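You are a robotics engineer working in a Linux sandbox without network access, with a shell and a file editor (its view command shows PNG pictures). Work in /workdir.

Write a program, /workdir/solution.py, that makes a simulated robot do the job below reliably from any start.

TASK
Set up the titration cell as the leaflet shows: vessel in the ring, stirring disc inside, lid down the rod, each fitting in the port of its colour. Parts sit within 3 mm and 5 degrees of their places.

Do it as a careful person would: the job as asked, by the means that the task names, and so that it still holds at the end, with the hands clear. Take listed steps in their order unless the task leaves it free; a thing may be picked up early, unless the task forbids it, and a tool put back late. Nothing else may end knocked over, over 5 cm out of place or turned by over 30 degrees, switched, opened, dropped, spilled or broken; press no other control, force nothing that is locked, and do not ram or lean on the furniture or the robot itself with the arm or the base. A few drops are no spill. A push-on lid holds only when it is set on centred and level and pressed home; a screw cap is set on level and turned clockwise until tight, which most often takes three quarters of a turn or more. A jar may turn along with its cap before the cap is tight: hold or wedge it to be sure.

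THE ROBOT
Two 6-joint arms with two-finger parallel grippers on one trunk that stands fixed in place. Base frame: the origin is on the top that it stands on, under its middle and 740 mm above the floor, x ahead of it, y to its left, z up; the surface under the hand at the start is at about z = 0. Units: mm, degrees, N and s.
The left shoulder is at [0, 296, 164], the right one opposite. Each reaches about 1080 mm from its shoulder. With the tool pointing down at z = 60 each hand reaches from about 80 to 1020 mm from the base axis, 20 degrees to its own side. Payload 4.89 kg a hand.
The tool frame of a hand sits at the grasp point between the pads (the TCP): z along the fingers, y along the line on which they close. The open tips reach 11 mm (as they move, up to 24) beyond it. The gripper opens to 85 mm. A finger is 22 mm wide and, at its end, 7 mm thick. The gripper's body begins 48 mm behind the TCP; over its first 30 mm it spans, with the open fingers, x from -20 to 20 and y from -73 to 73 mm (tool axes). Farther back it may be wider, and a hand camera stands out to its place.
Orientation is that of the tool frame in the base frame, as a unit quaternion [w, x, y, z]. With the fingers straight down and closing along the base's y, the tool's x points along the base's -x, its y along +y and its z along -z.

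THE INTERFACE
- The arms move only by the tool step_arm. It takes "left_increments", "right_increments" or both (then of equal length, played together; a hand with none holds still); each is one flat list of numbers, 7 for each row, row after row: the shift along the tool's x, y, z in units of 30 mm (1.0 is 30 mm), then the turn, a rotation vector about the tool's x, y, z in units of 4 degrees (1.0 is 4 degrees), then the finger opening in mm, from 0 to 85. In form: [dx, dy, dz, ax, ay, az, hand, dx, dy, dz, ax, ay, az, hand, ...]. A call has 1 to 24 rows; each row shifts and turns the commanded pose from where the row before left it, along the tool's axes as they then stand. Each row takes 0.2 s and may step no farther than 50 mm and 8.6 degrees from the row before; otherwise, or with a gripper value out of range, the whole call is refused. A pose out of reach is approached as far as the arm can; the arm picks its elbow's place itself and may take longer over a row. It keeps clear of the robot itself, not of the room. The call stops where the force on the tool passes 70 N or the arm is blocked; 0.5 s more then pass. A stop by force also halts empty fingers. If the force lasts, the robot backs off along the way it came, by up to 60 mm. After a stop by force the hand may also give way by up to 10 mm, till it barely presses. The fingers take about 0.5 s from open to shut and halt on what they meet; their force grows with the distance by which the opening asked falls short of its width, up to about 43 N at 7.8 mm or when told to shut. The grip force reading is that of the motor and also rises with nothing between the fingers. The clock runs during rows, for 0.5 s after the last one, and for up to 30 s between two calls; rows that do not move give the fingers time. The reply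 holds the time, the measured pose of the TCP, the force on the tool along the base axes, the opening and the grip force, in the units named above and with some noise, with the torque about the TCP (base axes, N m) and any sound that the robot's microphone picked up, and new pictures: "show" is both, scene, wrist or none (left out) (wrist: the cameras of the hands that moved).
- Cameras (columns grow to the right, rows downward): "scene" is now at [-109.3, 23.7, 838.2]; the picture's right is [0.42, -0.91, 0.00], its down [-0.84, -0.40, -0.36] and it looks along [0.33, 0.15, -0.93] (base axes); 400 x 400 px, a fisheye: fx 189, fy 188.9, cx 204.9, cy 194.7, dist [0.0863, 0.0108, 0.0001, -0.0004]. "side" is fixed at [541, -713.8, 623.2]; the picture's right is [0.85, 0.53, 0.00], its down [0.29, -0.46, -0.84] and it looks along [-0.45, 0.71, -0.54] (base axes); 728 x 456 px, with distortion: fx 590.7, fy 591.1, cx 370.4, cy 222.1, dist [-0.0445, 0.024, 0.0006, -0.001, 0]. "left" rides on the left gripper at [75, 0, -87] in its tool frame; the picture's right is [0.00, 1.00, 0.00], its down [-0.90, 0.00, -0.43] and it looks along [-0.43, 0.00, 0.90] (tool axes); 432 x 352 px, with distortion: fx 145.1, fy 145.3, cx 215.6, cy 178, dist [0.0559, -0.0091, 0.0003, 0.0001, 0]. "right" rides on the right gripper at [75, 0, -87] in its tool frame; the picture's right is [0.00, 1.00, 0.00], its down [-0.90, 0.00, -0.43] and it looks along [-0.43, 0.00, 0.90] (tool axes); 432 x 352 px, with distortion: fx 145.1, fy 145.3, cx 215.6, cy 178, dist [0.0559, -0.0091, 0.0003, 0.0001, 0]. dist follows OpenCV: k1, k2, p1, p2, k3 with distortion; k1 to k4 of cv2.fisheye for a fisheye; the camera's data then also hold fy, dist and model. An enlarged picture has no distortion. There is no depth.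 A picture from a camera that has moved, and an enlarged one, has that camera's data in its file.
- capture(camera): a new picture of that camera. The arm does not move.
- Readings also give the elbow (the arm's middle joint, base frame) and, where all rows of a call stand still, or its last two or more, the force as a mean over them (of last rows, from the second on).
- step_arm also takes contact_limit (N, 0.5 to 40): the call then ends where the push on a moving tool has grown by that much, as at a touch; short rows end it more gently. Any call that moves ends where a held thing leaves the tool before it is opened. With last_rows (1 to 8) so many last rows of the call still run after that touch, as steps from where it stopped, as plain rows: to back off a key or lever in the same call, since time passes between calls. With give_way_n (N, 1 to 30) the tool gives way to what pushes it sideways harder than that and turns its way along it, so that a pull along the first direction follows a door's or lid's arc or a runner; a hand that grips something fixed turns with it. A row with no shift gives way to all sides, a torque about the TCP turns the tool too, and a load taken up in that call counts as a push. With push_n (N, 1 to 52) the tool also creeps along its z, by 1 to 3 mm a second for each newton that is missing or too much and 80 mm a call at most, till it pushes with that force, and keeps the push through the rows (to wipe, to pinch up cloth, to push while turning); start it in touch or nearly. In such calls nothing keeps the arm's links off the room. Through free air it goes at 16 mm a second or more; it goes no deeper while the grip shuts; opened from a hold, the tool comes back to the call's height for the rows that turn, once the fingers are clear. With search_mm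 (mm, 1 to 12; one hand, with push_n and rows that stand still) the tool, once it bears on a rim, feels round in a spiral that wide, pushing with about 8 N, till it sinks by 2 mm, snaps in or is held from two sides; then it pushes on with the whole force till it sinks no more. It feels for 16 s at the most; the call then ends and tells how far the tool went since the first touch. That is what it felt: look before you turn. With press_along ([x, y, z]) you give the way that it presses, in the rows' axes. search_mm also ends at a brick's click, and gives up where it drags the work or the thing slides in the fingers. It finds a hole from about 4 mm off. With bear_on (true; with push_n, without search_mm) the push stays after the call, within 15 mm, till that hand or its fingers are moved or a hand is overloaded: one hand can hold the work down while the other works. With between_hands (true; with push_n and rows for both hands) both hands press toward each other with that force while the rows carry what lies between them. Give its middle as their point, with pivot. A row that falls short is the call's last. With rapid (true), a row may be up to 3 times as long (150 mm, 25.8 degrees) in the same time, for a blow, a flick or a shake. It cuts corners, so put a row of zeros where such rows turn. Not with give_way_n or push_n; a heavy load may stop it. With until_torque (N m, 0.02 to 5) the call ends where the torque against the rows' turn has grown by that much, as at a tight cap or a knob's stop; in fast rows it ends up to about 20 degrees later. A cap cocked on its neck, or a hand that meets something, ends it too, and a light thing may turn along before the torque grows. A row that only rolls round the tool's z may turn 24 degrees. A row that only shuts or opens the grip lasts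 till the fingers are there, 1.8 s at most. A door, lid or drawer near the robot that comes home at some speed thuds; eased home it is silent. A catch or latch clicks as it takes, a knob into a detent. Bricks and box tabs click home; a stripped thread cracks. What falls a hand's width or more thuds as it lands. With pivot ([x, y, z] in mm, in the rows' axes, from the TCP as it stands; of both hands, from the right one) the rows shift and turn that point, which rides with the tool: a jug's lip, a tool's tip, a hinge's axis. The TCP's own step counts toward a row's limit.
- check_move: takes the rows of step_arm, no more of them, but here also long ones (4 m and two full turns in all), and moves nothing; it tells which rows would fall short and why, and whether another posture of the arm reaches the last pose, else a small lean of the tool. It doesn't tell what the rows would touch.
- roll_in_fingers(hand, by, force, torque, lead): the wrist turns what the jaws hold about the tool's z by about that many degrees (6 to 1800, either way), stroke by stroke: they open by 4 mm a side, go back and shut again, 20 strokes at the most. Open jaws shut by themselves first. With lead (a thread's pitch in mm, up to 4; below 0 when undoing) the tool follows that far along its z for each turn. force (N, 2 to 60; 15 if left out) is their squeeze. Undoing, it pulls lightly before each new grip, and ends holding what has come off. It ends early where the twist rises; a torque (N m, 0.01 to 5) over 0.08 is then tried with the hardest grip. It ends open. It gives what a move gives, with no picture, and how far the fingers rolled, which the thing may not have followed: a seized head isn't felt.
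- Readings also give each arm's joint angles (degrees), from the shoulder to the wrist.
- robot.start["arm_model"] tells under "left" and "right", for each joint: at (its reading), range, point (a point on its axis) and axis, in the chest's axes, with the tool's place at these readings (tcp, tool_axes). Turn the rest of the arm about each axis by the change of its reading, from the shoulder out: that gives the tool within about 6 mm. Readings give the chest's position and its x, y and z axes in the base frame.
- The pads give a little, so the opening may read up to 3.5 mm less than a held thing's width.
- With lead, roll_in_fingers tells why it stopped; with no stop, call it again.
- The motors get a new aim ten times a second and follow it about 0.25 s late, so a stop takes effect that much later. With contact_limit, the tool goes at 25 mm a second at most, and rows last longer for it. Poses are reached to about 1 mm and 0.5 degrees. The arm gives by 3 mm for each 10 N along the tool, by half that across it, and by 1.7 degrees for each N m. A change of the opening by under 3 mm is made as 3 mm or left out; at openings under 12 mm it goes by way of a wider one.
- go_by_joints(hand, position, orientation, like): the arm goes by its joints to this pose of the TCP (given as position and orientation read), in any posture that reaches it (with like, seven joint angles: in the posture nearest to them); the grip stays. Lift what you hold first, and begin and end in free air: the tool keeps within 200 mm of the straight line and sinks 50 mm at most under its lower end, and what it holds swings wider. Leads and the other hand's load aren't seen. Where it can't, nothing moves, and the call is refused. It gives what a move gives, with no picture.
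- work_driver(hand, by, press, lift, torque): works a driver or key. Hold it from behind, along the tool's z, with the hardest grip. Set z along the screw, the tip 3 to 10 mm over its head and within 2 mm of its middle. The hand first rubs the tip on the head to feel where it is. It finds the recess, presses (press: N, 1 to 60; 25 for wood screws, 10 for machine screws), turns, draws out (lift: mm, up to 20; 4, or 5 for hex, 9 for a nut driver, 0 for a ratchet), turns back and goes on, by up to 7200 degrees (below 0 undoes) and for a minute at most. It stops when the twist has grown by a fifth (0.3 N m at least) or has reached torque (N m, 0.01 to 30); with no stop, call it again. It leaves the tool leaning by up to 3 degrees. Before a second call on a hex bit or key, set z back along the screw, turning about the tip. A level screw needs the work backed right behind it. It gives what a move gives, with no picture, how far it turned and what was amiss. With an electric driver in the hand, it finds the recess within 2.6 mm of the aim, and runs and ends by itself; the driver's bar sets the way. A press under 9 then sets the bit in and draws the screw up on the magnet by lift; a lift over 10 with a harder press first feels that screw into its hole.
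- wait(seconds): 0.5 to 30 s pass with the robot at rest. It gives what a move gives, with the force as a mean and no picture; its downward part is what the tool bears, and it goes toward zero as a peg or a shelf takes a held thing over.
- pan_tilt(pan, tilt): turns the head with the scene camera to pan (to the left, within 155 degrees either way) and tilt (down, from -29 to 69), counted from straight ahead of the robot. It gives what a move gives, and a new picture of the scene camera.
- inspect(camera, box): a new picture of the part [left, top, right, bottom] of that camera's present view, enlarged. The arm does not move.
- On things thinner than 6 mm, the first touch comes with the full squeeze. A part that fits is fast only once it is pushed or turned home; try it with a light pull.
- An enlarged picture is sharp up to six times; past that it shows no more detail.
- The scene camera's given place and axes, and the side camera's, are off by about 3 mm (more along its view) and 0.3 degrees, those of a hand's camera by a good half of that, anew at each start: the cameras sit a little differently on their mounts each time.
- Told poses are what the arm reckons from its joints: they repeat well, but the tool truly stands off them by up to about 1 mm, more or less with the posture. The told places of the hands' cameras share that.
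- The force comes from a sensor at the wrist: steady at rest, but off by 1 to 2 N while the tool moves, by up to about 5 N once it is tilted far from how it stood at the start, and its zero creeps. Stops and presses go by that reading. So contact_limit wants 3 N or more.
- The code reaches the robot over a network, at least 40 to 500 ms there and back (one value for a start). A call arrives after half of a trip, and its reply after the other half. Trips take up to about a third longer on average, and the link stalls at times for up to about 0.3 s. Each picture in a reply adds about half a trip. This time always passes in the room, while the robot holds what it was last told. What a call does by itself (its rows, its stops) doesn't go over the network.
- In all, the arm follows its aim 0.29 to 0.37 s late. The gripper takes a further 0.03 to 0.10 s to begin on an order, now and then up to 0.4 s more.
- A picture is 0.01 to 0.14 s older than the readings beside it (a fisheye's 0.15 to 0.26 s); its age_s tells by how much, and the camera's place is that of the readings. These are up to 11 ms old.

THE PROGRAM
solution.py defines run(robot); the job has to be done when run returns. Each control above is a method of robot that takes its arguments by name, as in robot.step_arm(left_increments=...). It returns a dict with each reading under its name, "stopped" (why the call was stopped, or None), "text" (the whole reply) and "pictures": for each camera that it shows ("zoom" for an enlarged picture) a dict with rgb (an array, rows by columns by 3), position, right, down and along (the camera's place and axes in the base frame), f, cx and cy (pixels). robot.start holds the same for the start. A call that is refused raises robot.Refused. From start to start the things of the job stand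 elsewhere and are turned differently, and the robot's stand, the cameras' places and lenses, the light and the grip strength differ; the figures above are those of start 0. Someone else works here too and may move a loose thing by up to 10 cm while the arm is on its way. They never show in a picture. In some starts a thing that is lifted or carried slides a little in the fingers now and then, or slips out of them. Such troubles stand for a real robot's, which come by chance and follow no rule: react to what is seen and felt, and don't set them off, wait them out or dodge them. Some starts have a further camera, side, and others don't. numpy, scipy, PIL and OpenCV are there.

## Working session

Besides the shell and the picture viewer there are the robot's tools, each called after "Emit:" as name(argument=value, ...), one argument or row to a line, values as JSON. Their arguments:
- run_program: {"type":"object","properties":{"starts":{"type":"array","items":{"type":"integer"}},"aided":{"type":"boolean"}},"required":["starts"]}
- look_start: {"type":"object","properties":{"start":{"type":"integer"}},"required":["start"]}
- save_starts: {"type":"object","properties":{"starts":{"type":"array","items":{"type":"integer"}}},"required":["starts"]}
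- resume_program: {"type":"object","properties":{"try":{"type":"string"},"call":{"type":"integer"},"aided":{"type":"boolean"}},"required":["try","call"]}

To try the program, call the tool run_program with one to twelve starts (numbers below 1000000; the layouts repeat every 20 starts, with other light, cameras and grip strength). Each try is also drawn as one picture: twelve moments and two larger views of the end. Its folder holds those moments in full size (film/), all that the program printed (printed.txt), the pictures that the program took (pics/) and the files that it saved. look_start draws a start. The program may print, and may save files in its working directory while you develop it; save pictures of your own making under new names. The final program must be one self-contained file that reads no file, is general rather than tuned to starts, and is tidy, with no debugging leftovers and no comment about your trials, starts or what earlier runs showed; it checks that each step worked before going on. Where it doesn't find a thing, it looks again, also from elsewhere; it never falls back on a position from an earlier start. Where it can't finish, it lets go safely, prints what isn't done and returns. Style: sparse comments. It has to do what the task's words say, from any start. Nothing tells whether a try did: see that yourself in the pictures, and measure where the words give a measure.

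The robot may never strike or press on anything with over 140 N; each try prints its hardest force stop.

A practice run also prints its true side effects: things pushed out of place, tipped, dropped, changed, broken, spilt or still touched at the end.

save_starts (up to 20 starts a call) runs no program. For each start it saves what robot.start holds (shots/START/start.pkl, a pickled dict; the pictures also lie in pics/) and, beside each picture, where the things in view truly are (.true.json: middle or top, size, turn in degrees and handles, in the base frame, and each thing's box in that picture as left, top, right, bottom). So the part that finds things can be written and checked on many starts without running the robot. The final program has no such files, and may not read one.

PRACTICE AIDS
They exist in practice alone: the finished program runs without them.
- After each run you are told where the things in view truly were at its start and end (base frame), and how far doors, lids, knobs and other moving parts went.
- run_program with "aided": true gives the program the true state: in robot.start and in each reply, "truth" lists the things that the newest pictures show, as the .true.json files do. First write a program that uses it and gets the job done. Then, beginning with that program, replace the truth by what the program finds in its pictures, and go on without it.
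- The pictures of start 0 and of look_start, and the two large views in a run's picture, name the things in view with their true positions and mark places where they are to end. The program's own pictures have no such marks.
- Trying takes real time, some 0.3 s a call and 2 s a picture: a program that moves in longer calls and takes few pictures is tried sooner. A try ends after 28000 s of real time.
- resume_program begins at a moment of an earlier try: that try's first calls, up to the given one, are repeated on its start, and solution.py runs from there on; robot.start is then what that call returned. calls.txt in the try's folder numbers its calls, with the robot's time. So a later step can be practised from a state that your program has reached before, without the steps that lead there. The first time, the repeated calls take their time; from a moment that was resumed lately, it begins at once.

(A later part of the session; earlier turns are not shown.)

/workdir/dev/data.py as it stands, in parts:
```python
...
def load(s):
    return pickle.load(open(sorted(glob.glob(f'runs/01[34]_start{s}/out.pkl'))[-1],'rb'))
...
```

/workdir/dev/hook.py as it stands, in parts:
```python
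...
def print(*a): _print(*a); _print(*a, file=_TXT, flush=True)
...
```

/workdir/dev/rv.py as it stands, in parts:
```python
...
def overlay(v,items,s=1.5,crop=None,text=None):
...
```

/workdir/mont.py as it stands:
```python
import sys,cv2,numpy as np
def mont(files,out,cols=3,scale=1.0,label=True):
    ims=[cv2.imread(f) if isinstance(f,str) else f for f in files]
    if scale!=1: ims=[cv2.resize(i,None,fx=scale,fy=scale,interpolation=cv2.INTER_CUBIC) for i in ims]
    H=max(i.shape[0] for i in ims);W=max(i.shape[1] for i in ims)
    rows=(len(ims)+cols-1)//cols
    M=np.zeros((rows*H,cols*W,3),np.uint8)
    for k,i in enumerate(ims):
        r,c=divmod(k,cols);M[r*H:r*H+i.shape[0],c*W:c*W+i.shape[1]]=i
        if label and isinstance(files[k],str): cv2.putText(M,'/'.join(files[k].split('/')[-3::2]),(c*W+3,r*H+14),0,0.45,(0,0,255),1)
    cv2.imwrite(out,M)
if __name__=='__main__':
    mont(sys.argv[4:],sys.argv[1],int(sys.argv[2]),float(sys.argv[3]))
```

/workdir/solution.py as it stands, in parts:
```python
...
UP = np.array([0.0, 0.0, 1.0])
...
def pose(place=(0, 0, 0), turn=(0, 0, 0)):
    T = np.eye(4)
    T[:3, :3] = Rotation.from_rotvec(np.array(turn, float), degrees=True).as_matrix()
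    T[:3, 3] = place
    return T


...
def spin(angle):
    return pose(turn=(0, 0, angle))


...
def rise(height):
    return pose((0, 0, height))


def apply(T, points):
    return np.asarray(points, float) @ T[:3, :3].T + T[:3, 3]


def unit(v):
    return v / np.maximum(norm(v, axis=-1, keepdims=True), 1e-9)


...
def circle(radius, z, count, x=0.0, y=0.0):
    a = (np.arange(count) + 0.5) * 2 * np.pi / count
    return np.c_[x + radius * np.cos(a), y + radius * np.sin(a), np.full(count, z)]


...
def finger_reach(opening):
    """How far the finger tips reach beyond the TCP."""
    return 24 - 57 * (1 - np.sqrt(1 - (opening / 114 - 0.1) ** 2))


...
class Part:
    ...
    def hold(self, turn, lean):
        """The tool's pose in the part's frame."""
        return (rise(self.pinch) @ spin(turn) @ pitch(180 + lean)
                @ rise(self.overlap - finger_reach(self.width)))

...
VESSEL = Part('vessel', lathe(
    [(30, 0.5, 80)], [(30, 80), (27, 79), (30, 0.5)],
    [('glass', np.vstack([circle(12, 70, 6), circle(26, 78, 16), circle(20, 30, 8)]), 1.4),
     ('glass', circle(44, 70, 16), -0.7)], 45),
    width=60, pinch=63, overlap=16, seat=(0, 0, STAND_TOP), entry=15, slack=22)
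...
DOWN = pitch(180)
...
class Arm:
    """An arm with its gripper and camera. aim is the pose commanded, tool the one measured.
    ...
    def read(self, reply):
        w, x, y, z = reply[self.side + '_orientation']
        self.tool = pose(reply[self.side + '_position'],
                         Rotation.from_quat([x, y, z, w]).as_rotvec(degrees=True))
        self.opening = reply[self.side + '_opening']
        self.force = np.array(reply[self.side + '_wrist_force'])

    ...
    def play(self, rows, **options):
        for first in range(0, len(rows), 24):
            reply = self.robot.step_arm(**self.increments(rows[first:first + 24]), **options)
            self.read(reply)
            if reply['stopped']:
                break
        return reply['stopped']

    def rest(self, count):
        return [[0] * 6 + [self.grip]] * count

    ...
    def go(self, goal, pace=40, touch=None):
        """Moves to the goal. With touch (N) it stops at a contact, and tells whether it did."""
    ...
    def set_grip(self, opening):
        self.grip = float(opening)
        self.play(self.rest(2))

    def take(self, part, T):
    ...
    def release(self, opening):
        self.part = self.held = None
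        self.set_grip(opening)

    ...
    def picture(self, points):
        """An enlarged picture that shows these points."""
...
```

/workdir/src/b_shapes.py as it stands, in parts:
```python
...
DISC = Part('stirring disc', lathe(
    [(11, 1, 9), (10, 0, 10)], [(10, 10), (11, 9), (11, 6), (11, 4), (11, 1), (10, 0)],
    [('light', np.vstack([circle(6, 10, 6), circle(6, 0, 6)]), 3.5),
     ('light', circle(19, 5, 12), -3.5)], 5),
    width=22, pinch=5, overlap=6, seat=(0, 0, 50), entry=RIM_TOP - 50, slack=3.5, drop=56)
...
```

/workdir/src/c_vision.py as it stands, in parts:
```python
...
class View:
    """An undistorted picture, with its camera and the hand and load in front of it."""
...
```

```bash
cd /workdir && for s in 43 42 58 56; do echo == $s; awk '/plan_grasp stirring/{p=1} p{print} /offset_from_seat stirring/{if(p) exit}' runs/031_start$s/printed.txt | grep -v find_cell | cut -c1-150; done; sed -n 86,95p runs/031_start43/calls.txt | cut -c1-260; ls runs/031_start43; python - <<'E'
import json,glob
f=sorted(glob.glob('/workdir/shots/2/**/*.true.json',recursive=True))[0]
d=json.load(open(f)); print(f); print(json.dumps(d)[:1500])
E
```

```text
== 43
[ 67   120] plan_grasp stirring disc tray 978 bite 6.5 tool [284.5 250.2  36.3] tilt 0 lean 0 roll -6 swing -9/88 (1.7s)
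[ 71   134]   fit#109 pick v[23] g0.92 at [282.9 251.2   9.1] tilt 0.1 hd -0.0 moved [-1.6  1.  -1.5]
[ 71   134]   fit#110 pick v[21, 22, 23] g0.82 at [284.3 250.5   8.7] tilt 0.0 hd 0.0 moved [-0.3  0.4 -1.9]
[ 74   142] take stirring disc opening 21.2 held [   0.1    0.    25.8  -23.4 -178.4    0.2] (0.0s)
[ 78   147]   fit#111 sight_load v[24] g0.67 at [283.  251.1 173.4] tilt 0.0 hd 0.0 moved [-1.2 -0.  -0.7  0.  -0.   0. ]
[ 78   147]   fit#112 sight_load v[24] g0.65 at [284.  250.8 171.9] tilt 0.0 hd 0.0 moved [-0.2 -0.  -2.3  0.  -0.   0. ]
[ 78   147]   fit#113 sight_load v[24] g0.67 at [282.9 251.1 173.6] tilt 0.0 hd 0.0 moved [-1.4 -0.  -0.6  0.   0.   0. ]
[ 86   159]   fit#115 sight_load v[27] g0.56 at [340.1 -42.7 131.7] tilt 0.3 hd -23.0 moved [-1.   0.  -0.7 -0.  -0.1 -0. ]
[ 86   159]   fit#116 sight_load v[27] g0.57 at [340.9 -43.3 130.1] tilt 0.3 hd -23.0 moved [-0.   0.  -2.3 -0.  -0.  -0. ]
[ 86   159]   fit#117 sight_load v[27] g0.56 at [340.7 -43.2 130.4] tilt 0.3 hd -23.0 moved [-0.3  0.  -2.  -0.  -0.  -0. ]
[ 87   159]   fit#118 insert v[28] g0.82 at [341.  -43.2   0. ] tilt 0.0 hd -112.7 moved [ 0.4 -0.1 -0. ]
[ 87   159]   fit#119 insert v[28] g0.82 at [341.  -43.2   0. ] tilt 0.0 hd -112.8 moved [ 0.4 -0.1 -0. ]
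[ 89   165] lower stirring disc left 0.1 xy [ 0.3 -0.2] F [-0.3, 1.3, 0.5] (0.0s)
[ 90   167] release 25.5 -> 25.2 (0.0s)
[ 97   176] offset_from_seat stirring disc [14.  -7.9  0.1 -0.  -0.  -0. ] g0.66 #127 (0.6s)
== 42
[ 67   101] plan_grasp stirring disc tray 1246 bite 6.5 tool [280.8 253.6  35.7] tilt 0 lean 0 roll -7 swing -8/88 (2.0s)
[ 71   115]   fit#109 pick v[23] g0.92 at [279.8 253.7   9.2] tilt 0.1 hd -0.0 moved [-1.1  0.1 -0.8]
[ 71   115]   fit#110 pick v[21, 22, 23] g0.90 at [280.5 253.7   8.1] tilt 0.0 hd 0.0 moved [-0.3  0.1 -1.9]
[ 74   121] take stirring disc opening 21.1 held [  -0.1    0.    26.4  -23.6 -178.2    0. ] (0.0s)
[ 78   126]   fit#111 sight_load v[24] g0.67 at [279.8 253.4 174.8] tilt 0.1 hd 0.0 moved [-0.4 -0.  -0.4  0.   0.   0. ]
[ 78   126]   fit#112 sight_load v[24] g0.67 at [280.2 253.4 174.2] tilt 0.1 hd 0.0 moved [-0. -0. -1.  0.  0.  0.]
[ 78   126]   fit#113 sight_load v[24] g0.67 at [280.1 253.4 174.3] tilt 0.1 hd 0.0 moved [-0.1 -0.  -0.8  0.   0.   0. ]
[ 86   135]   fit#115 sight_load v[27] g0.62 at [348.  -62.5 132.7] tilt 0.3 hd -25.8 moved [-0.4  0.  -0.1 -0.  -0.1 -0. ]
[ 86   135]   fit#116 sight_load v[27] g0.61 at [348.1 -62.7 132.3] tilt 0.3 hd -25.8 moved [-0.2  0.  -0.5 -0.  -0.  -0. ]
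[ 86   135]   fit#117 sight_load v[27] g0.63 at [347.8 -62.3 133.2] tilt 0.3 hd -25.8 moved [-0.7  0.   0.3 -0.  -0.  -0. ]
[ 87   135]   fit#118 insert v[28] g0.86 at [348.2 -63.   -0. ] tilt 0.0 hd 19.5 moved [ 0.  -0.2 -0. ]
[ 87   135]   fit#119 insert v[28] g0.86 at [348.2 -63.   -0. ] tilt 0.0 hd 19.5 moved [ 0.  -0.2 -0. ]
[ 89   141] lower stirring disc left 0.4 xy [0.1 0. ] F [-0.1, 0.0, 0.3] (0.0s)
[ 90   142] release 25.5 -> 25.3 (0.0s)
[ 97   149] offset_from_seat stirring disc [-6.9 12.6  0.6  0.   0.   0. ] g0.53 #127 (0.6s)
== 58
[ 83   156] plan_grasp stirring disc tray 1004 bite 6.5 tool [312.  311.3  36. ] tilt 0 lean 0 roll 9 swing 6/88 (1.9s)
[ 87   171]   fit#121 pick v[31] g0.93 at [311.  311.5   9.7] tilt 0.2 hd -0.0 moved [-1.   0.2 -0.6]
[ 87   171]   fit#122 pick v[29, 30, 31] g0.92 at [311.7 311.5   9.5] tilt 0.0 hd 0.0 moved [-0.2  0.3 -0.8]
[ 90   178] take stirring disc opening 21.1 held [   0.4    0.    26.4   23.7 -178.2    0.2] (0.0s)
[ 94   184]   fit#123 sight_load v[32] g0.67 at [310.7 311.3 174.1] tilt 0.0 hd 0.0 moved [-0.7 -0.  -0.4  0.  -0.   0. ]
[ 94   184]   fit#124 sight_load v[32] g0.65 at [311.3 311.4 173.1] tilt 0.0 hd 0.0 moved [-0.1 -0.  -1.4  0.  -0.   0. ]
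[ 94   184]   fit#125 sight_load v[32] g0.66 at [310.9 311.3 173.8] tilt 0.0 hd 0.0 moved [-0.5 -0.  -0.7  0.  -0.   0. ]
[102   196]   fit#127 sight_load v[35] g0.56 at [320.   70.  132.4] tilt 0.3 hd -65.3 moved [-0.9  0.  -0.6 -0.  -0.1 -0. ]
[102   196]   fit#128 sight_load v[35] g0.54 at [320.4  69.5 131.3] tilt 0.3 hd -65.3 moved [-0.2  0.  -1.7 -0.  -0.  -0. ]
[102   196]   fit#129 sight_load v[35] g0.55 at [320.1  69.9 132.2] tilt 0.3 hd -65.3 moved [-0.8  0.  -0.9 -0.  -0.  -0. ]
[103   196]   fit#130 insert v[36] g0.86 at [320.3  69.4   0. ] tilt 0.0 hd 159.6 moved [-0.1 -0.6  0. ]
[103   196]   fit#131 insert v[36] g0.86 at [320.3  69.5   0. ] tilt 0.0 hd 159.6 moved [-0.1 -0.6  0. ]
[105   202] lower stirring disc left 0.2 xy [ 0.2 -0.1] F [0.4, -0.7, 0.9] (0.0s)
[106   203] release 25.5 -> 25.3 (0.0s)
[113   212] offset_from_seat stirring disc [ 0.3  0.3 -0.1 -0.   0.  -0. ] g0.88 #139 (0.6s)
== 56
[ 68   102] plan_grasp stirring disc tray 967 bite 6.0 tool [235.2 211.7  35.1] tilt 0 lean 0 roll 6 swing -21/88 (1.6s)
[ 72   115]   fit#109 pick v[23] g0.86 at [235.1 211.6   8.9] tilt 0.4 hd -0.0 moved [-0.1 -0.1 -0.5]
[ 72   115]   fit#110 pick v[21, 22, 23] g0.87 at [235.  211.7   9.2] tilt 0.0 hd 0.0 moved [-0.2 -0.  -0.2]
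[ 75   121] take stirring disc opening 21.1 held [  1.7   0.   26.6  23.4 178.5  -0.5] (0.0s)
[ 79   126]   fit#111 sight_load v[24] g0.60 at [235.1 211.7 175. ] tilt 0.6 hd 0.0 moved [ 0.  0. -0. -0.  0.  0.]
[ 79   126]   fit#112 sight_load v[24] g0.60 at [235.1 211.7 175. ] tilt 0.6 hd 0.0 moved [ 0.1  0.  -0.1 -0.   0.   0. ]
[ 79   126]   fit#113 sight_load v[24] g0.62 at [235.4 211.6 174.4] tilt 0.6 hd 0.0 moved [ 0.4  0.  -0.7 -0.   0.   0. ]
[ 87   135]   fit#115 sight_load v[27] g0.56 at [225.9 -72.1 132.5] tilt 0.1 hd -23.9 moved [-0.3  0.  -0.3 -0.  -0.  -0. ]
[ 87   135]   fit#116 sight_load v[27] g0.57 at [226.2 -72.4 131.8] tilt 0.1 hd -23.9 moved [ 0.  0. -1. -0.  0.  0.]
[ 87   135]   fit#117 sight_load v[27] g0.56 at [226.5 -72.6 131.2] tilt 0.1 hd -23.9 moved [ 0.4  0.  -1.5 -0.  -0.   0. ]
[ 88   135]   fit#118 insert v[28] g0.75 at [226.3 -72.7   0. ] tilt 0.0 hd -68.4 moved [ 0.3 -0.4 -0. ]
[ 88   135]   fit#119 insert v[28] g0.75 at [226.2 -72.7   0. ] tilt 0.0 hd -68.5 moved [ 0.3 -0.4 -0. ]
[ 90   140] lower stirring disc left 0.2 xy [ 0.1 -0.6] F [-0.1, -0.1, 0.2] (0.0s)
[ 91   141] release 25.5 -> 24.4 (0.0s)
[ 98   148] offset_from_seat stirring disc [ 1.   0.7 -0.1 -0.  -0.   0. ] g0.70 #127 (0.6s)
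86 159.2 s inspect
87 159.8 s inspect
88 161.4 s step_arm
89 165.3 s step_arm
90 166.9 s step_arm
91 168.4 s step_arm
92 170.6 s step_arm
93 172.1 s step_arm
94 173.6 s step_arm
95 174.0 s inspect
calls.txt
film
film.png
log.pkl
pics
printed.txt
solution.py
/workdir/shots/2/pics/000_left.true.json
{"time_s": 0.0, "things": [{"name": "titration stand", "centre": [343.0, -50.0, 80.0], "size": [100.0, 140.0, 160.0], "yaw": 19.0, "tilt": 0, "foot_top_z": [0.0, 160.0], "box": [142, -1, 236, 70]}, {"name": "titration vessel", "centre": [361.0, 283.0, 48.0], "size": [60.0, 60.0, 80.0], "yaw": -113.0, "tilt": 0, "foot_top_z": [8.0, 88.0], "box": [344, -5, 432, 54]}, {"name": "stirring disc", "centre": [280.0, 253.0, 13.0], "size": [22.0, 22.0, 10.0], "yaw": 61.0, "tilt": 0, "foot_top_z": [8.0, 18.0]}, {"name": "cell lid", "centre": [293.0, 121.0, 22.0], "size": [70.0, 113.0, 27.0], "yaw": -115.0, "tilt": 0, "foot_top_z": [8.0, 35.0], "box": [265, -1, 286, 25]}, {"name": "septum plug", "centre": [308.0, -312.0, 76.0], "size": [16.0, 16.0, 32.0], "yaw": -104.0, "tilt": 0, "foot_top_z": [60.0, 92.0]}, {"name": "platinum electrode", "centre": [298.0, -353.0, 69.0], "size": [15.0, 15.0, 111.0], "yaw": -104.0, "tilt": 0, "foot_top_z": [13.0, 124.0]}, {"name": "drying tube", "centre": [319.0, -272.0, 102.0], "size": [17.0, 17.0, 88.0], "yaw": -104.0, "tilt": 0, "foot_top_z": [58.0, 146.0]}, {"name": "titration cell leaflet", "centre": [583.0, 35.0, 133.0], "size": [420.0, 193.0, 265.0], "yaw": -89.0, "tilt": 0, "foot_top_z": [0.0, 265.0], "box": [85, 102, 418, 242]}, {"name": "lens wipe box", "centre": [640.0, -560.0, 35.0], "size": [110.0, 110.0, 70.0], "yaw": -97.0, "tilt": 0, "foot_top_z": [0.0, 70.0], "box": [-8, 143, 46, 197]}, {"name": "fitting holder", "centre": [310.0, -291.0
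```

View /workdir/runs/031_start43/film.png

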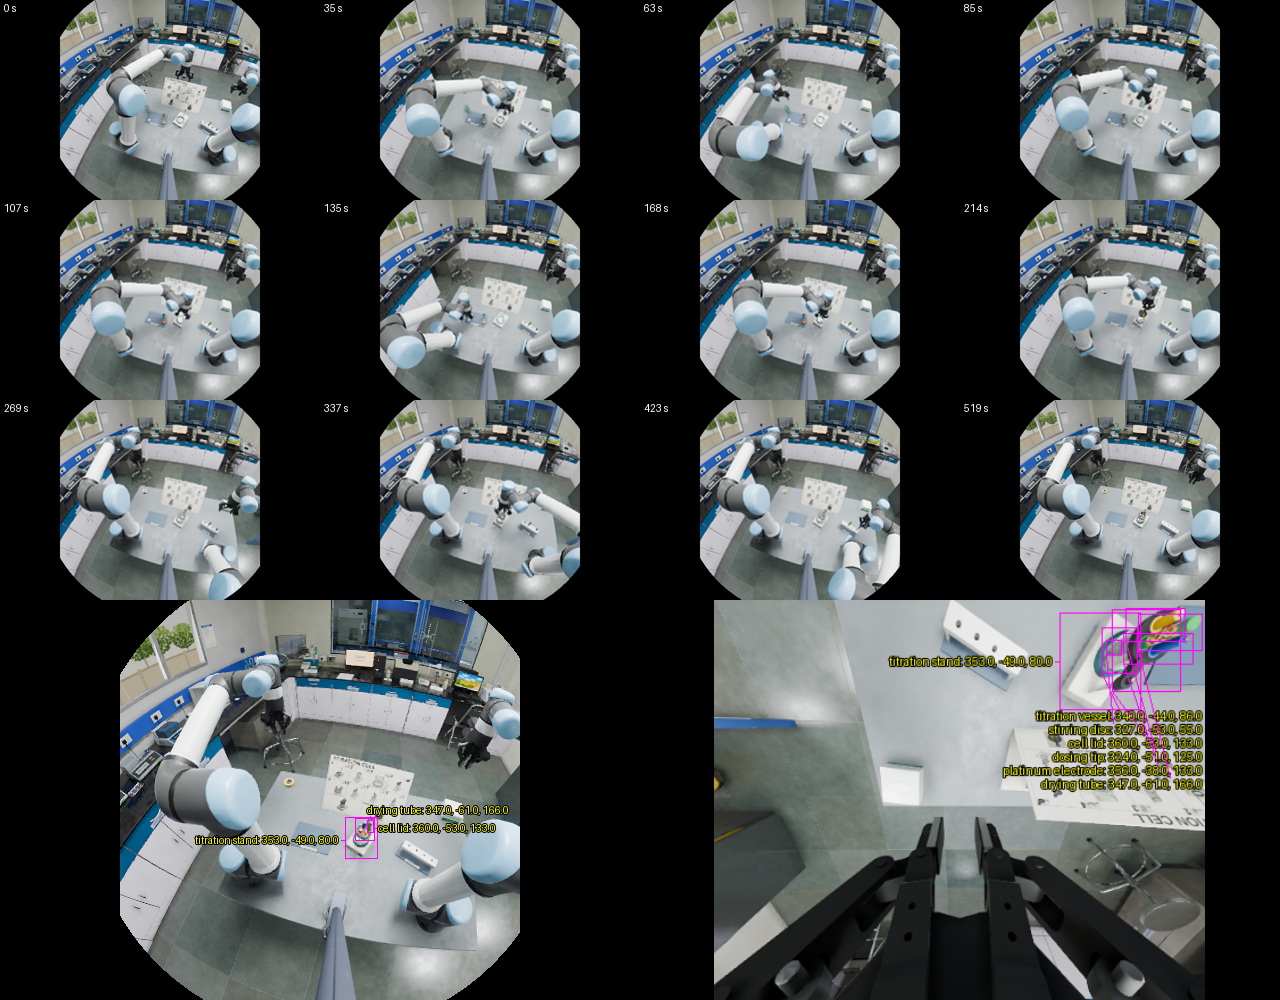

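```bash
cd /workdir && cat > dev/exp_drop.py <<'E'

class Spy:
    def __init__(s, robot): s._r = robot; s.start = robot.start; s.Refused = robot.Refused; s.truth = robot.start.get('truth'); s.last = None
    def __getattr__(s, name):
        def call(**k):
            r = getattr(s._r, name)(**k); s.last = r
            if r.get('truth'): s.truth = r['truth']
            return r
        return call
    def thing(s, name):
        t = s.truth; t = t['things'] if isinstance(t, dict) else t
        return next((x for x in t if name in x['name']), None)
def start_of(robot):
    import pickle
    return robot
def run(robot):
    r = Spy(robot)
    if 'arm_model' not in r.start or 'left' not in (r.start.get('pictures') or {}):
        r.start = dict(r.start); r.start['arm_model'] = {'left': {'point': [[60, 420, 0]]}}
        r.start['pictures'] = r.capture(camera='left')['pictures']
    arm = Arm(r, 'left'); arm.swing_limit = 88
    spot = np.array(SPOT, float)
    arm.go(pose((*spot, 200)) @ DOWN)
    out = open('drops.txt', 'w'); res = {}
    for n in range(COUNT):
        name, deep, stages = VARIANTS[n % len(VARIANTS)]
        r.capture(camera='left')
        d = r.thing('disc')
        if d is None or d['centre'][2] not in (12, 13, 14): print('lost', d); break
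        arm.grip = 40.0
        arm.go(pose((*d['centre'][:2], 60)) @ DOWN)
        z = 18 - deep + finger_reach(22)
        arm.go(pose((*d['centre'][:2], z)) @ DOWN, 8)
        arm.set_grip(27); arm.set_grip(0); o = arm.opening
        arm.go(pose((*spot, z + DROP)) @ DOWN, 20)
        a = np.array(r.thing('disc')['centre']); 
        for s in stages:
            if callable(s): s(arm)
            else: arm.set_grip(s)
        arm.play(arm.rest(2))
        e = r.thing('disc'); b = np.array(e['centre'])
        print(name, o, a - arm.tool[:3, 3].round(), b - a, e['tilt'], file=out, flush=True)
        res.setdefault(name, []).append((b - a)[:2].astype(int).tolist())
    for k, v in res.items(): print(k, ' '.join(f'{x},{y}' for x, y in v))
E
cat > /tmp/v.py <<'E'
SPOT, DROP, COUNT = (345, 270), 56, 48
VARIANTS = [('d4 25.5', 4, [25.5]), ('d6 25.5', 6, [25.5]), ('d9 25.5', 9, [25.5]),
            ('d6 20,25.5', 6, [20, 25.5]), ('d9 20,25.5', 9, [20, 25.5]), ('d6 20,23', 6, [20, 23.2])]
E
cat src/*.py /tmp/v.py dev/exp_drop.py > solution.py; python -m py_compile solution.py
```

```text
(no output)
```

Emit:
resume_program(
  try="031_start43",
  call=66,
  aided=true,
)

```text
start 43: the program ran to its end; ended at 147 s after 19 calls; force stops 0; side effects: none; picture: runs/032_start43/film.png
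truly, at the start (base frame, mm): titration stand middle [353.0, -49.0, 80.0], turned -113.0 degrees; titration vessel middle [376.0, 301.0, 46.0], turned -47.0 degrees; stirring disc middle [283.0, 251.0, 13.0], turned -92.0 degrees; cell lid middle [325.0, 118.0, 22.0], turned -80.0 degrees; septum plug middle [311.0, -348.0, 76.0], turned -115.0 degrees; dosing tip middle [347.0, -272.0, 61.0], turned -115.0 degrees; platinum electrode middle [293.0, -386.0, 69.0], turned -115.0 degrees; drying tube middle [329.0, -310.0, 102.0], turned -115.0 degrees; titration cell leaflet middle [590.0, -25.0, 133.0], turned -94.0 degrees; lens wipe box middle [640.0, -560.0, 35.0], turned -97.0 degrees; fitting holder middle [317.0, -327.0, 37.0], turned -115.0 degrees
truly, at the end (base frame, mm): titration stand middle [353.0, -49.0, 80.0], turned -113.0 degrees; titration vessel middle [340.0, -43.0, 86.0], turned -101.0 degrees; stirring disc middle [351.0, 369.0, 5.0], turned -98.0 degrees; cell lid middle [325.0, 118.0, 22.0], turned -80.0 degrees; septum plug middle [311.0, -348.0, 76.0], turned -115.0 degrees; dosing tip middle [347.0, -272.0, 61.0], turned -115.0 degrees; platinum electrode middle [293.0, -386.0, 69.0], turned -115.0 degrees; drying tube middle [329.0, -310.0, 102.0], turned -115.0 degrees; cell parts holder middle [320.0, 190.0, 4.0], turned -92.0 degrees; label tape roll middle [640.0, 440.0, 10.0], turned -90.0 degrees; titration cell leaflet middle [590.0, -25.0, 133.0], turned -94.0 degrees
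lost {'name': 'stirring disc', 'centre': [351.0, 369.0, 5.0], 'size': [22.0, 22.0, 10.0], 'yaw': -98.0, 'tilt': 0, 'foot_top_z': [0.0, 10.0]}
d4 25.5 0,0
d6 25.5 6,100
```

```bash
cd /workdir && cat runs/032_start43/drops.txt && sed -i "s/d\['centre'\]\[2\] not in (12, 13, 14)/d['tilt'] % 180 > 3 or d['centre'][2] < 0/; s/z = 18 - deep + finger_reach(22)/z = d['centre'][2] + 5 - deep + finger_reach(22)/; s/arm.go(pose((\*spot, z + DROP)) @ DOWN, 20)/arm.go(rise(30) @ arm.aim); arm.go(pose((*spot, 18 - deep + finger_reach(22) + DROP)) @ DOWN, 20)/" dev/exp_drop.py && cat > /tmp/v.py <<'E'
SPOT, DROP, COUNT = (345, 265), 56, 48
VARIANTS = [('d9 20,25.5', 9, [20, 25.5]), ('d6 20,25.5', 6, [20, 25.5]), ('d9 25.5', 9, [25.5]),
            ('d6 20,23', 6, [20, 23.2]), ('d4 25.5', 4, [25.5]), ('d6 25.5', 6, [25.5])]
E
cat src/*.py /tmp/v.py dev/exp_drop.py > solution.py; python -m py_compile solution.py; sed -i 's/x/x/' /dev/null
```

```text
d4 25.5 22.0 [  1.   0. -24.] [  0.   0. -56.] 0
d6 25.5 22.0 [  0.  -1. -22.] [  6. 100. -64.] 0sed: couldn't edit /dev/null: not a regular file
```

Emit:
resume_program(
  try="031_start43",
  call=66,
  aided=true,
)

```text
start 43: the program ran to its end; ended at 275 s after 108 calls; force stops 0; side effects: none; picture: runs/033_start43/film.png
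truly, at the start (base frame, mm): titration stand middle [353.0, -49.0, 80.0], turned -113.0 degrees; titration vessel middle [376.0, 301.0, 46.0], turned -47.0 degrees; stirring disc middle [283.0, 251.0, 13.0], turned -92.0 degrees; cell lid middle [325.0, 118.0, 22.0], turned -80.0 degrees; septum plug middle [311.0, -348.0, 76.0], turned -115.0 degrees; dosing tip middle [347.0, -272.0, 61.0], turned -115.0 degrees; platinum electrode middle [293.0, -386.0, 69.0], turned -115.0 degrees; drying tube middle [329.0, -310.0, 102.0], turned -115.0 degrees; titration cell leaflet middle [590.0, -25.0, 133.0], turned -94.0 degrees; lens wipe box middle [640.0, -560.0, 35.0], turned -97.0 degrees; fitting holder middle [317.0, -327.0, 37.0], turned -115.0 degrees
truly, at the end (base frame, mm): titration stand middle [353.0, -49.0, 80.0], turned -113.0 degrees; titration vessel middle [340.0, -43.0, 86.0], turned -101.0 degrees; stirring disc middle [344.0, 257.0, 19.0], turned 171.0 degrees; cell lid middle [325.0, 118.0, 22.0], turned -80.0 degrees; septum plug middle [311.0, -348.0, 76.0], turned -115.0 degrees; dosing tip middle [347.0, -272.0, 61.0], turned -115.0 degrees; platinum electrode middle [293.0, -386.0, 69.0], turned -115.0 degrees; drying tube middle [329.0, -310.0, 102.0], turned -115.0 degrees; cell parts holder middle [320.0, 190.0, 4.0], turned -92.0 degrees; label tape roll middle [640.0, 440.0, 10.0], turned -90.0 degrees; titration cell leaflet middle [590.0, -25.0, 133.0], turned -94.0 degrees
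lost {'name': 'stirring disc', 'centre': [344.0, 257.0, 19.0], 'size': [22.0, 22.0, 10.0], 'yaw': 171.0, 'tilt': 90, 'foot_top_z': [6.0, 32.0]}
d9 20,25.5 0,0 2,-4
d6 20,25.5 0,0 19,0
d9 25.5 0,1 0,0
d6 20,23 20,-18 0,0
d4 25.5 -1,-1 -1,-8
d6 25.5 2,0
```

```bash
cd /workdir && python - <<'E'
s=open('dev/exp_drop.py').read()
i=s.index("    for n in range(COUNT):")
s=s[:i]+'''    for n in range(COUNT):
        name, deep, drop, tilt, stages = VARIANTS[n % len(VARIANTS)]
        r.capture(camera='left')
        d = r.thing('disc')
        for k in range(6):
            if d is None or d['centre'][2] < 0 or not 3 < d['tilt'] < 177: break
            way = spin(d['yaw'] + 90 * (k + 1))[:3, 0]; c = np.array(d['centre']) + (0, 0, 29)
            arm.grip = 0.0
            arm.go(pose(c - 32 * way + 40 * UP) @ DOWN); arm.go(pose(c - 32 * way) @ DOWN, 10, 5); arm.go(pose(c - 2 * way) @ DOWN, 4, 5); arm.go(rise(40) @ arm.aim)
            d = r.thing('disc')
        if d is None or 3 < d['tilt'] < 177 or d['centre'][2] < 0: print('lost', d); break
        arm.grip = 40.0
        arm.go(pose((*d['centre'][:2], 75)) @ DOWN)
        z = d['centre'][2] + 5 - deep + finger_reach(22)
        arm.go(pose((*d['centre'][:2], z)) @ DOWN, 8)
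        arm.set_grip(27); arm.set_grip(0); o = arm.opening
        arm.go(rise(30) @ arm.aim)
        arm.go(pose((*spot, 13 + drop)) @ pose(turn=tilt) @ rise(5 - deep + finger_reach(22)) @ DOWN, 20)
        a = np.array(r.thing('disc')['centre']); e0 = r.thing('disc')
        for s in stages:
            if callable(s): s(arm)
            else: arm.set_grip(s)
        arm.play(arm.rest(2))
        e = r.thing('disc'); b = np.array(e['centre'])
        print(name, o, a - arm.tool[:3, 3].round(), b - a, e0['yaw'], e0['tilt'], e['yaw'], e['tilt'], file=out, flush=True)
        res.setdefault(name, []).append((b - a)[:2].astype(int).tolist())
    for k, v in res.items(): print(k, ' '.join(f'{x},{y}' for x, y in v))
'''
open('dev/exp_drop.py','w').write(s)
E
cat > /tmp/v.py <<'E'
SPOT, COUNT = (335, 260), 72
VARIANTS = [('h12', 9, 12, (0,0,0), [25.5]), ('h25', 9, 25, (0,0,0), [25.5]), ('h38', 9, 38, (0,0,0), [25.5]), ('h56', 9, 56, (0,0,0), [25.5]),
   ('h56 p4', 9, 56, (0,4,0), [25.5]), ('h56 p10', 9, 56, (0,10,0), [25.5])]
E
cat src/*.py /tmp/v.py dev/exp_drop.py > solution.py; python -m py_compile solution.py; cat runs/033_start43/drops.txt
```

```text
d9 20,25.5 22.0 [  1.  -1. -20.] [  0.   0. -56.] 0
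d6 20,25.5 22.0 [ -1.  -1. -22.] [  0.   0. -56.] 0
d9 25.5 21.6 [  0.   0. -20.] [  0.   1. -56.] 0
d6 20,23 21.2 [  0.   0. -23.] [ 20. -18. -56.] 0
d4 25.5 21.2 [ -1.   0. -25.] [ -1.  -1. -56.] 0
d6 25.5 21.6 [ -1.   0. -23.] [  2.   0. -56.] 0
d9 20,25.5 22.0 [ -1.   0. -20.] [  2.  -4. -56.] 0
d6 20,25.5 21.6 [  0.  -1. -22.] [ 19.   0. -57.] 0
d9 25.5 21.2 [ -1.   0. -20.] [  0.   0. -56.] 0
d6 20,23 21.6 [  0.   0. -24.] [  0.   0. -55.] 0
d4 25.5 21.6 [  0.   0. -25.] [ -1.  -8. -49.] 90
```

Emit:
resume_program(
  try="031_start43",
  call=66,
  aided=true,
)

```text
start 43: the program crashed; ended at 366 s after 166 calls; force stops 0; side effects: none; picture: runs/034_start43/film.png
truly, at the start (base frame, mm): titration stand middle [353.0, -49.0, 80.0], turned -113.0 degrees; titration vessel middle [376.0, 301.0, 46.0], turned -47.0 degrees; stirring disc middle [283.0, 251.0, 13.0], turned -92.0 degrees; cell lid middle [325.0, 118.0, 22.0], turned -80.0 degrees; septum plug middle [311.0, -348.0, 76.0], turned -115.0 degrees; dosing tip middle [347.0, -272.0, 61.0], turned -115.0 degrees; platinum electrode middle [293.0, -386.0, 69.0], turned -115.0 degrees; drying tube middle [329.0, -310.0, 102.0], turned -115.0 degrees; titration cell leaflet middle [590.0, -25.0, 133.0], turned -94.0 degrees; lens wipe box middle [640.0, -560.0, 35.0], turned -97.0 degrees; fitting holder middle [317.0, -327.0, 37.0], turned -115.0 degrees
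truly, at the end (base frame, mm): titration stand middle [353.0, -49.0, 80.0], turned -113.0 degrees; titration vessel middle [340.0, -43.0, 86.0], turned -101.0 degrees; stirring disc middle [166.0, 274.0, 5.0], turned 119.0 degrees; cell lid middle [325.0, 117.0, 22.0], turned -80.0 degrees; septum plug middle [311.0, -348.0, 76.0], turned -115.0 degrees; dosing tip middle [347.0, -272.0, 61.0], turned -115.0 degrees; platinum electrode middle [293.0, -386.0, 69.0], turned -115.0 degrees; drying tube middle [329.0, -310.0, 102.0], turned -115.0 degrees; cell parts holder middle [320.0, 189.0, 4.0], turned -92.0 degrees
Traceback (most recent call last):
  File "solution.py", line 1344, in run
    arm.go(pose((*d['centre'][:2], 75)) @ DOWN)
    ~~~~~~^^^^^^^^^^^^^^^^^^^^^^^^^^^^^^^^^^^^^
  File "solution.py", line 680, in go
    raise Trouble(f'the {self.side} arm did not get where it was going')
<run_path>.Trouble: the left arm did not get where it was going
```

```bash
cd /workdir && cat runs/034_start43/drops.txt
```

```text
h12 22.0 [  1.   0. -19.] [  2.  -3. -12.] -92.0 0 -92.0 0
h25 22.0 [ -1.   0. -20.] [  0.  -1. -25.] -92.0 0 -94.0 0
h38 22.0 [  0.   0. -20.] [  1.   5. -38.] -94.0 0 -98.0 0
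h56 21.6 [  0.   0. -20.] [-38.  15. -50.] -98.0 0 -91.0 90
h56 p4 21.2 [ -2.   0. -20.] [ -8.   1. -50.] -105.0 4 -85.0 90
h56 p10 21.2 [ -3.   0. -20.] [-19.  -2. -56.] -104.0 170 -66.0 0
h12 22.0 [  0.   0. -20.] [  0.   0. -12.] -66.0 0 -69.0 0
h25 21.6 [  0.   0. -20.] [ -3.  -2. -24.] -69.0 1 -90.0 0
h38 22.0 [  0.   0. -20.] [ -2.  -4. -38.] -90.0 0 -91.0 0
h56 22.0 [  0.  -1. -19.] [  0.   0. -57.] -91.0 0 -91.0 0
h56 p4 22.0 [ -1.  -1. -20.] [-52. -18. -56.] -91.0 4 -99.0 0
h56 p10 21.6 [ -4.  -1. -20.] [ 20.   7. -55.] -99.0 10 -28.0 180
h12 22.0 [  0.  -1. -19.] [  5.   8. -12.] -28.0 180 15.0 180
h25 21.2 [  0.   0. -20.] [  2.  -6. -25.] 15.0 180 15.0 180
h38 21.2 [  0.   0. -20.] [ -5.   4. -38.] 15.0 180 17.0 180
h56 21.2 [  0.  -1. -20.] [  0.   1. -56.] 16.0 180 11.0 180
h56 p4 21.6 [ -2.   0. -20.] [-168.   14.  -64.] 12.0 176 119.0 0
```

```bash
cd /workdir && grep -E "calibrate left" runs/031_start43/printed.txt | cut -c1-200; python - <<'E'
s=open('dev/exp_drop.py').read()
head=s[:s.index("def start_of")]
open('dev/exp_head.py','w').write(head+'''
import pickle
def setup(robot):
    r = Spy(robot)
    r.start = dict(r.start); r.start['arm_model'] = {'left': {'point': [[60, 420, 0]]}}
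    r.start['pictures'] = r.capture(camera='left')['pictures']
    arm = Arm(r, 'left'); arm.swing_limit = 88
    return r, arm
''')
E
cat > dev/exp_tilt.py <<'E'
def run(robot):
    r, arm = setup(robot)
    V = pose((*r.thing('vessel')['centre'][:2], 46))
    log = []
    def rel():
        r.capture(camera='left')
        T = arm.tool @ arm.held
        return apply(inv(T), r.thing('disc')['centre']).round(1)
    def shot(tag):
        T = arm.tool @ arm.held
        p = arm.picture(apply(T, circle(30, 14, 12)))
        log.append(dict(tag=tag, picture=p, tool=arm.tool, held=arm.held, disc=r.thing('disc'), vessel=r.thing('vessel'), opening=arm.opening))
    for lean in (0, 25):
        tool = V @ spin(-23) @ VESSEL.hold(0, lean)
        arm.grip = 85.0
        arm.go(rise(90) @ tool); arm.go(rise(40) @ tool); arm.go(tool, 4, 5)
        arm.take(VESSEL, V)
        shot(f'seat {lean}')
        arm.go(rise(25) @ arm.aim, 10); shot(f'low {lean}')
        arm.go(rise(140) @ arm.aim, 20); shot(f'high {lean}')
        if lean == 0:
            level = arm.aim @ arm.held
            d = rel(); print('start', d)
            for th in range(10, 52, 3):
                way = -unit(d * (1, 1, 0))
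                goal = level @ rise(9) @ pose(turn=th * np.cross(UP, way)) @ rise(-9) @ inv(arm.held)
                arm.go(goal); arm.play(arm.rest(3))
                e = rel(); print(th, e, r.thing('vessel')['tilt'])
                if norm(e - d) > 8: break
            arm.go(level @ inv(arm.held)); shot('after')
        arm.go(rise(30) @ tool); arm.go(rise(-3) @ tool, 2, 5); arm.release(82); arm.go(rise(60) @ arm.aim)
        V = pose((*r.thing('vessel')['centre'][:2], 46))
    pickle.dump(log, open('shots.pkl', 'wb'))
E
cat src/*.py dev/exp_head.py dev/exp_tilt.py > solution.py; python -m py_compile solution.py
```

```text
[ 20    38] calibrate left [1.84, -3.17, -1.14, -0.19, -0.06, 0.0] cell [ 341.1  -43.4    0.    -0.     0.  -112.9] (5.9s)
```

Emit:
resume_program(
  try="031_start43",
  call=97,
  aided=true,
)

```text
start 43: the program ran to its end; ended at 243 s after 44 calls; force stops 0; side effects: none; picture: runs/035_start43/film.png
truly, at the start (base frame, mm): titration stand middle [353.0, -49.0, 80.0], turned -113.0 degrees; titration vessel middle [376.0, 301.0, 46.0], turned -47.0 degrees; stirring disc middle [283.0, 251.0, 13.0], turned -92.0 degrees; cell lid middle [325.0, 118.0, 22.0], turned -80.0 degrees; septum plug middle [311.0, -348.0, 76.0], turned -115.0 degrees; dosing tip middle [347.0, -272.0, 61.0], turned -115.0 degrees; platinum electrode middle [293.0, -386.0, 69.0], turned -115.0 degrees; drying tube middle [329.0, -310.0, 102.0], turned -115.0 degrees; titration cell leaflet middle [590.0, -25.0, 133.0], turned -94.0 degrees; lens wipe box middle [640.0, -560.0, 35.0], turned -97.0 degrees; fitting holder middle [317.0, -327.0, 37.0], turned -115.0 degrees
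truly, at the end (base frame, mm): titration stand middle [353.0, -49.0, 80.0], turned -113.0 degrees; titration vessel middle [340.0, -43.0, 86.0], turned -102.0 degrees; stirring disc middle [351.0, -32.0, 55.0], turned -113.0 degrees; cell lid middle [325.0, 118.0, 22.0], turned -80.0 degrees; septum plug middle [311.0, -348.0, 76.0], turned -115.0 degrees; dosing tip middle [347.0, -272.0, 61.0], turned -115.0 degrees; platinum electrode middle [293.0, -386.0, 69.0], turned -115.0 degrees; drying tube middle [329.0, -310.0, 102.0], turned -115.0 degrees; titration cell leaflet middle [590.0, -25.0, 133.0], turned -94.0 degrees; cell parts holder middle [320.0, 190.0, 4.0], turned -92.0 degrees; fitting holder middle [317.0, -327.0, 37.0], turned -115.0 degrees
start [-13.2 -10.5   8.9]
10 [-12.9  -9.1   9.2] 10
13 [-12.6  -9.3   9.3] 13
16 [-12.1  -9.3   9.5] 16
19 [12.9 10.4  8.9] 19
```

```bash
cd /workdir && cat > /tmp/t.py <<'E'
exec(open('dev/rv.py').read().split("if __name__")[0])
S=pickle.load(open('runs/035_start43/shots.pkl','rb'))
corr=pose([1.84,-3.17,-1.14],[-0.19,-0.06,0]); ims=[]
for s in S:
    arm=types.SimpleNamespace(correction=corr,white=np.ones(3),tool=s['tool'],opening=s['opening'],part=None,held=None)
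    v=View(s['picture'],arm); v.raw=s['picture']['rgb']
    T=pose(s['disc']['centre'])@rise(-5)
    ims.append(overlay(v,[(DISC.shape,T)],1.2,text=s['tag']))
mont(ims,'v/a.png',4)
E
python /tmp/t.py
```

```text
(no output)
```

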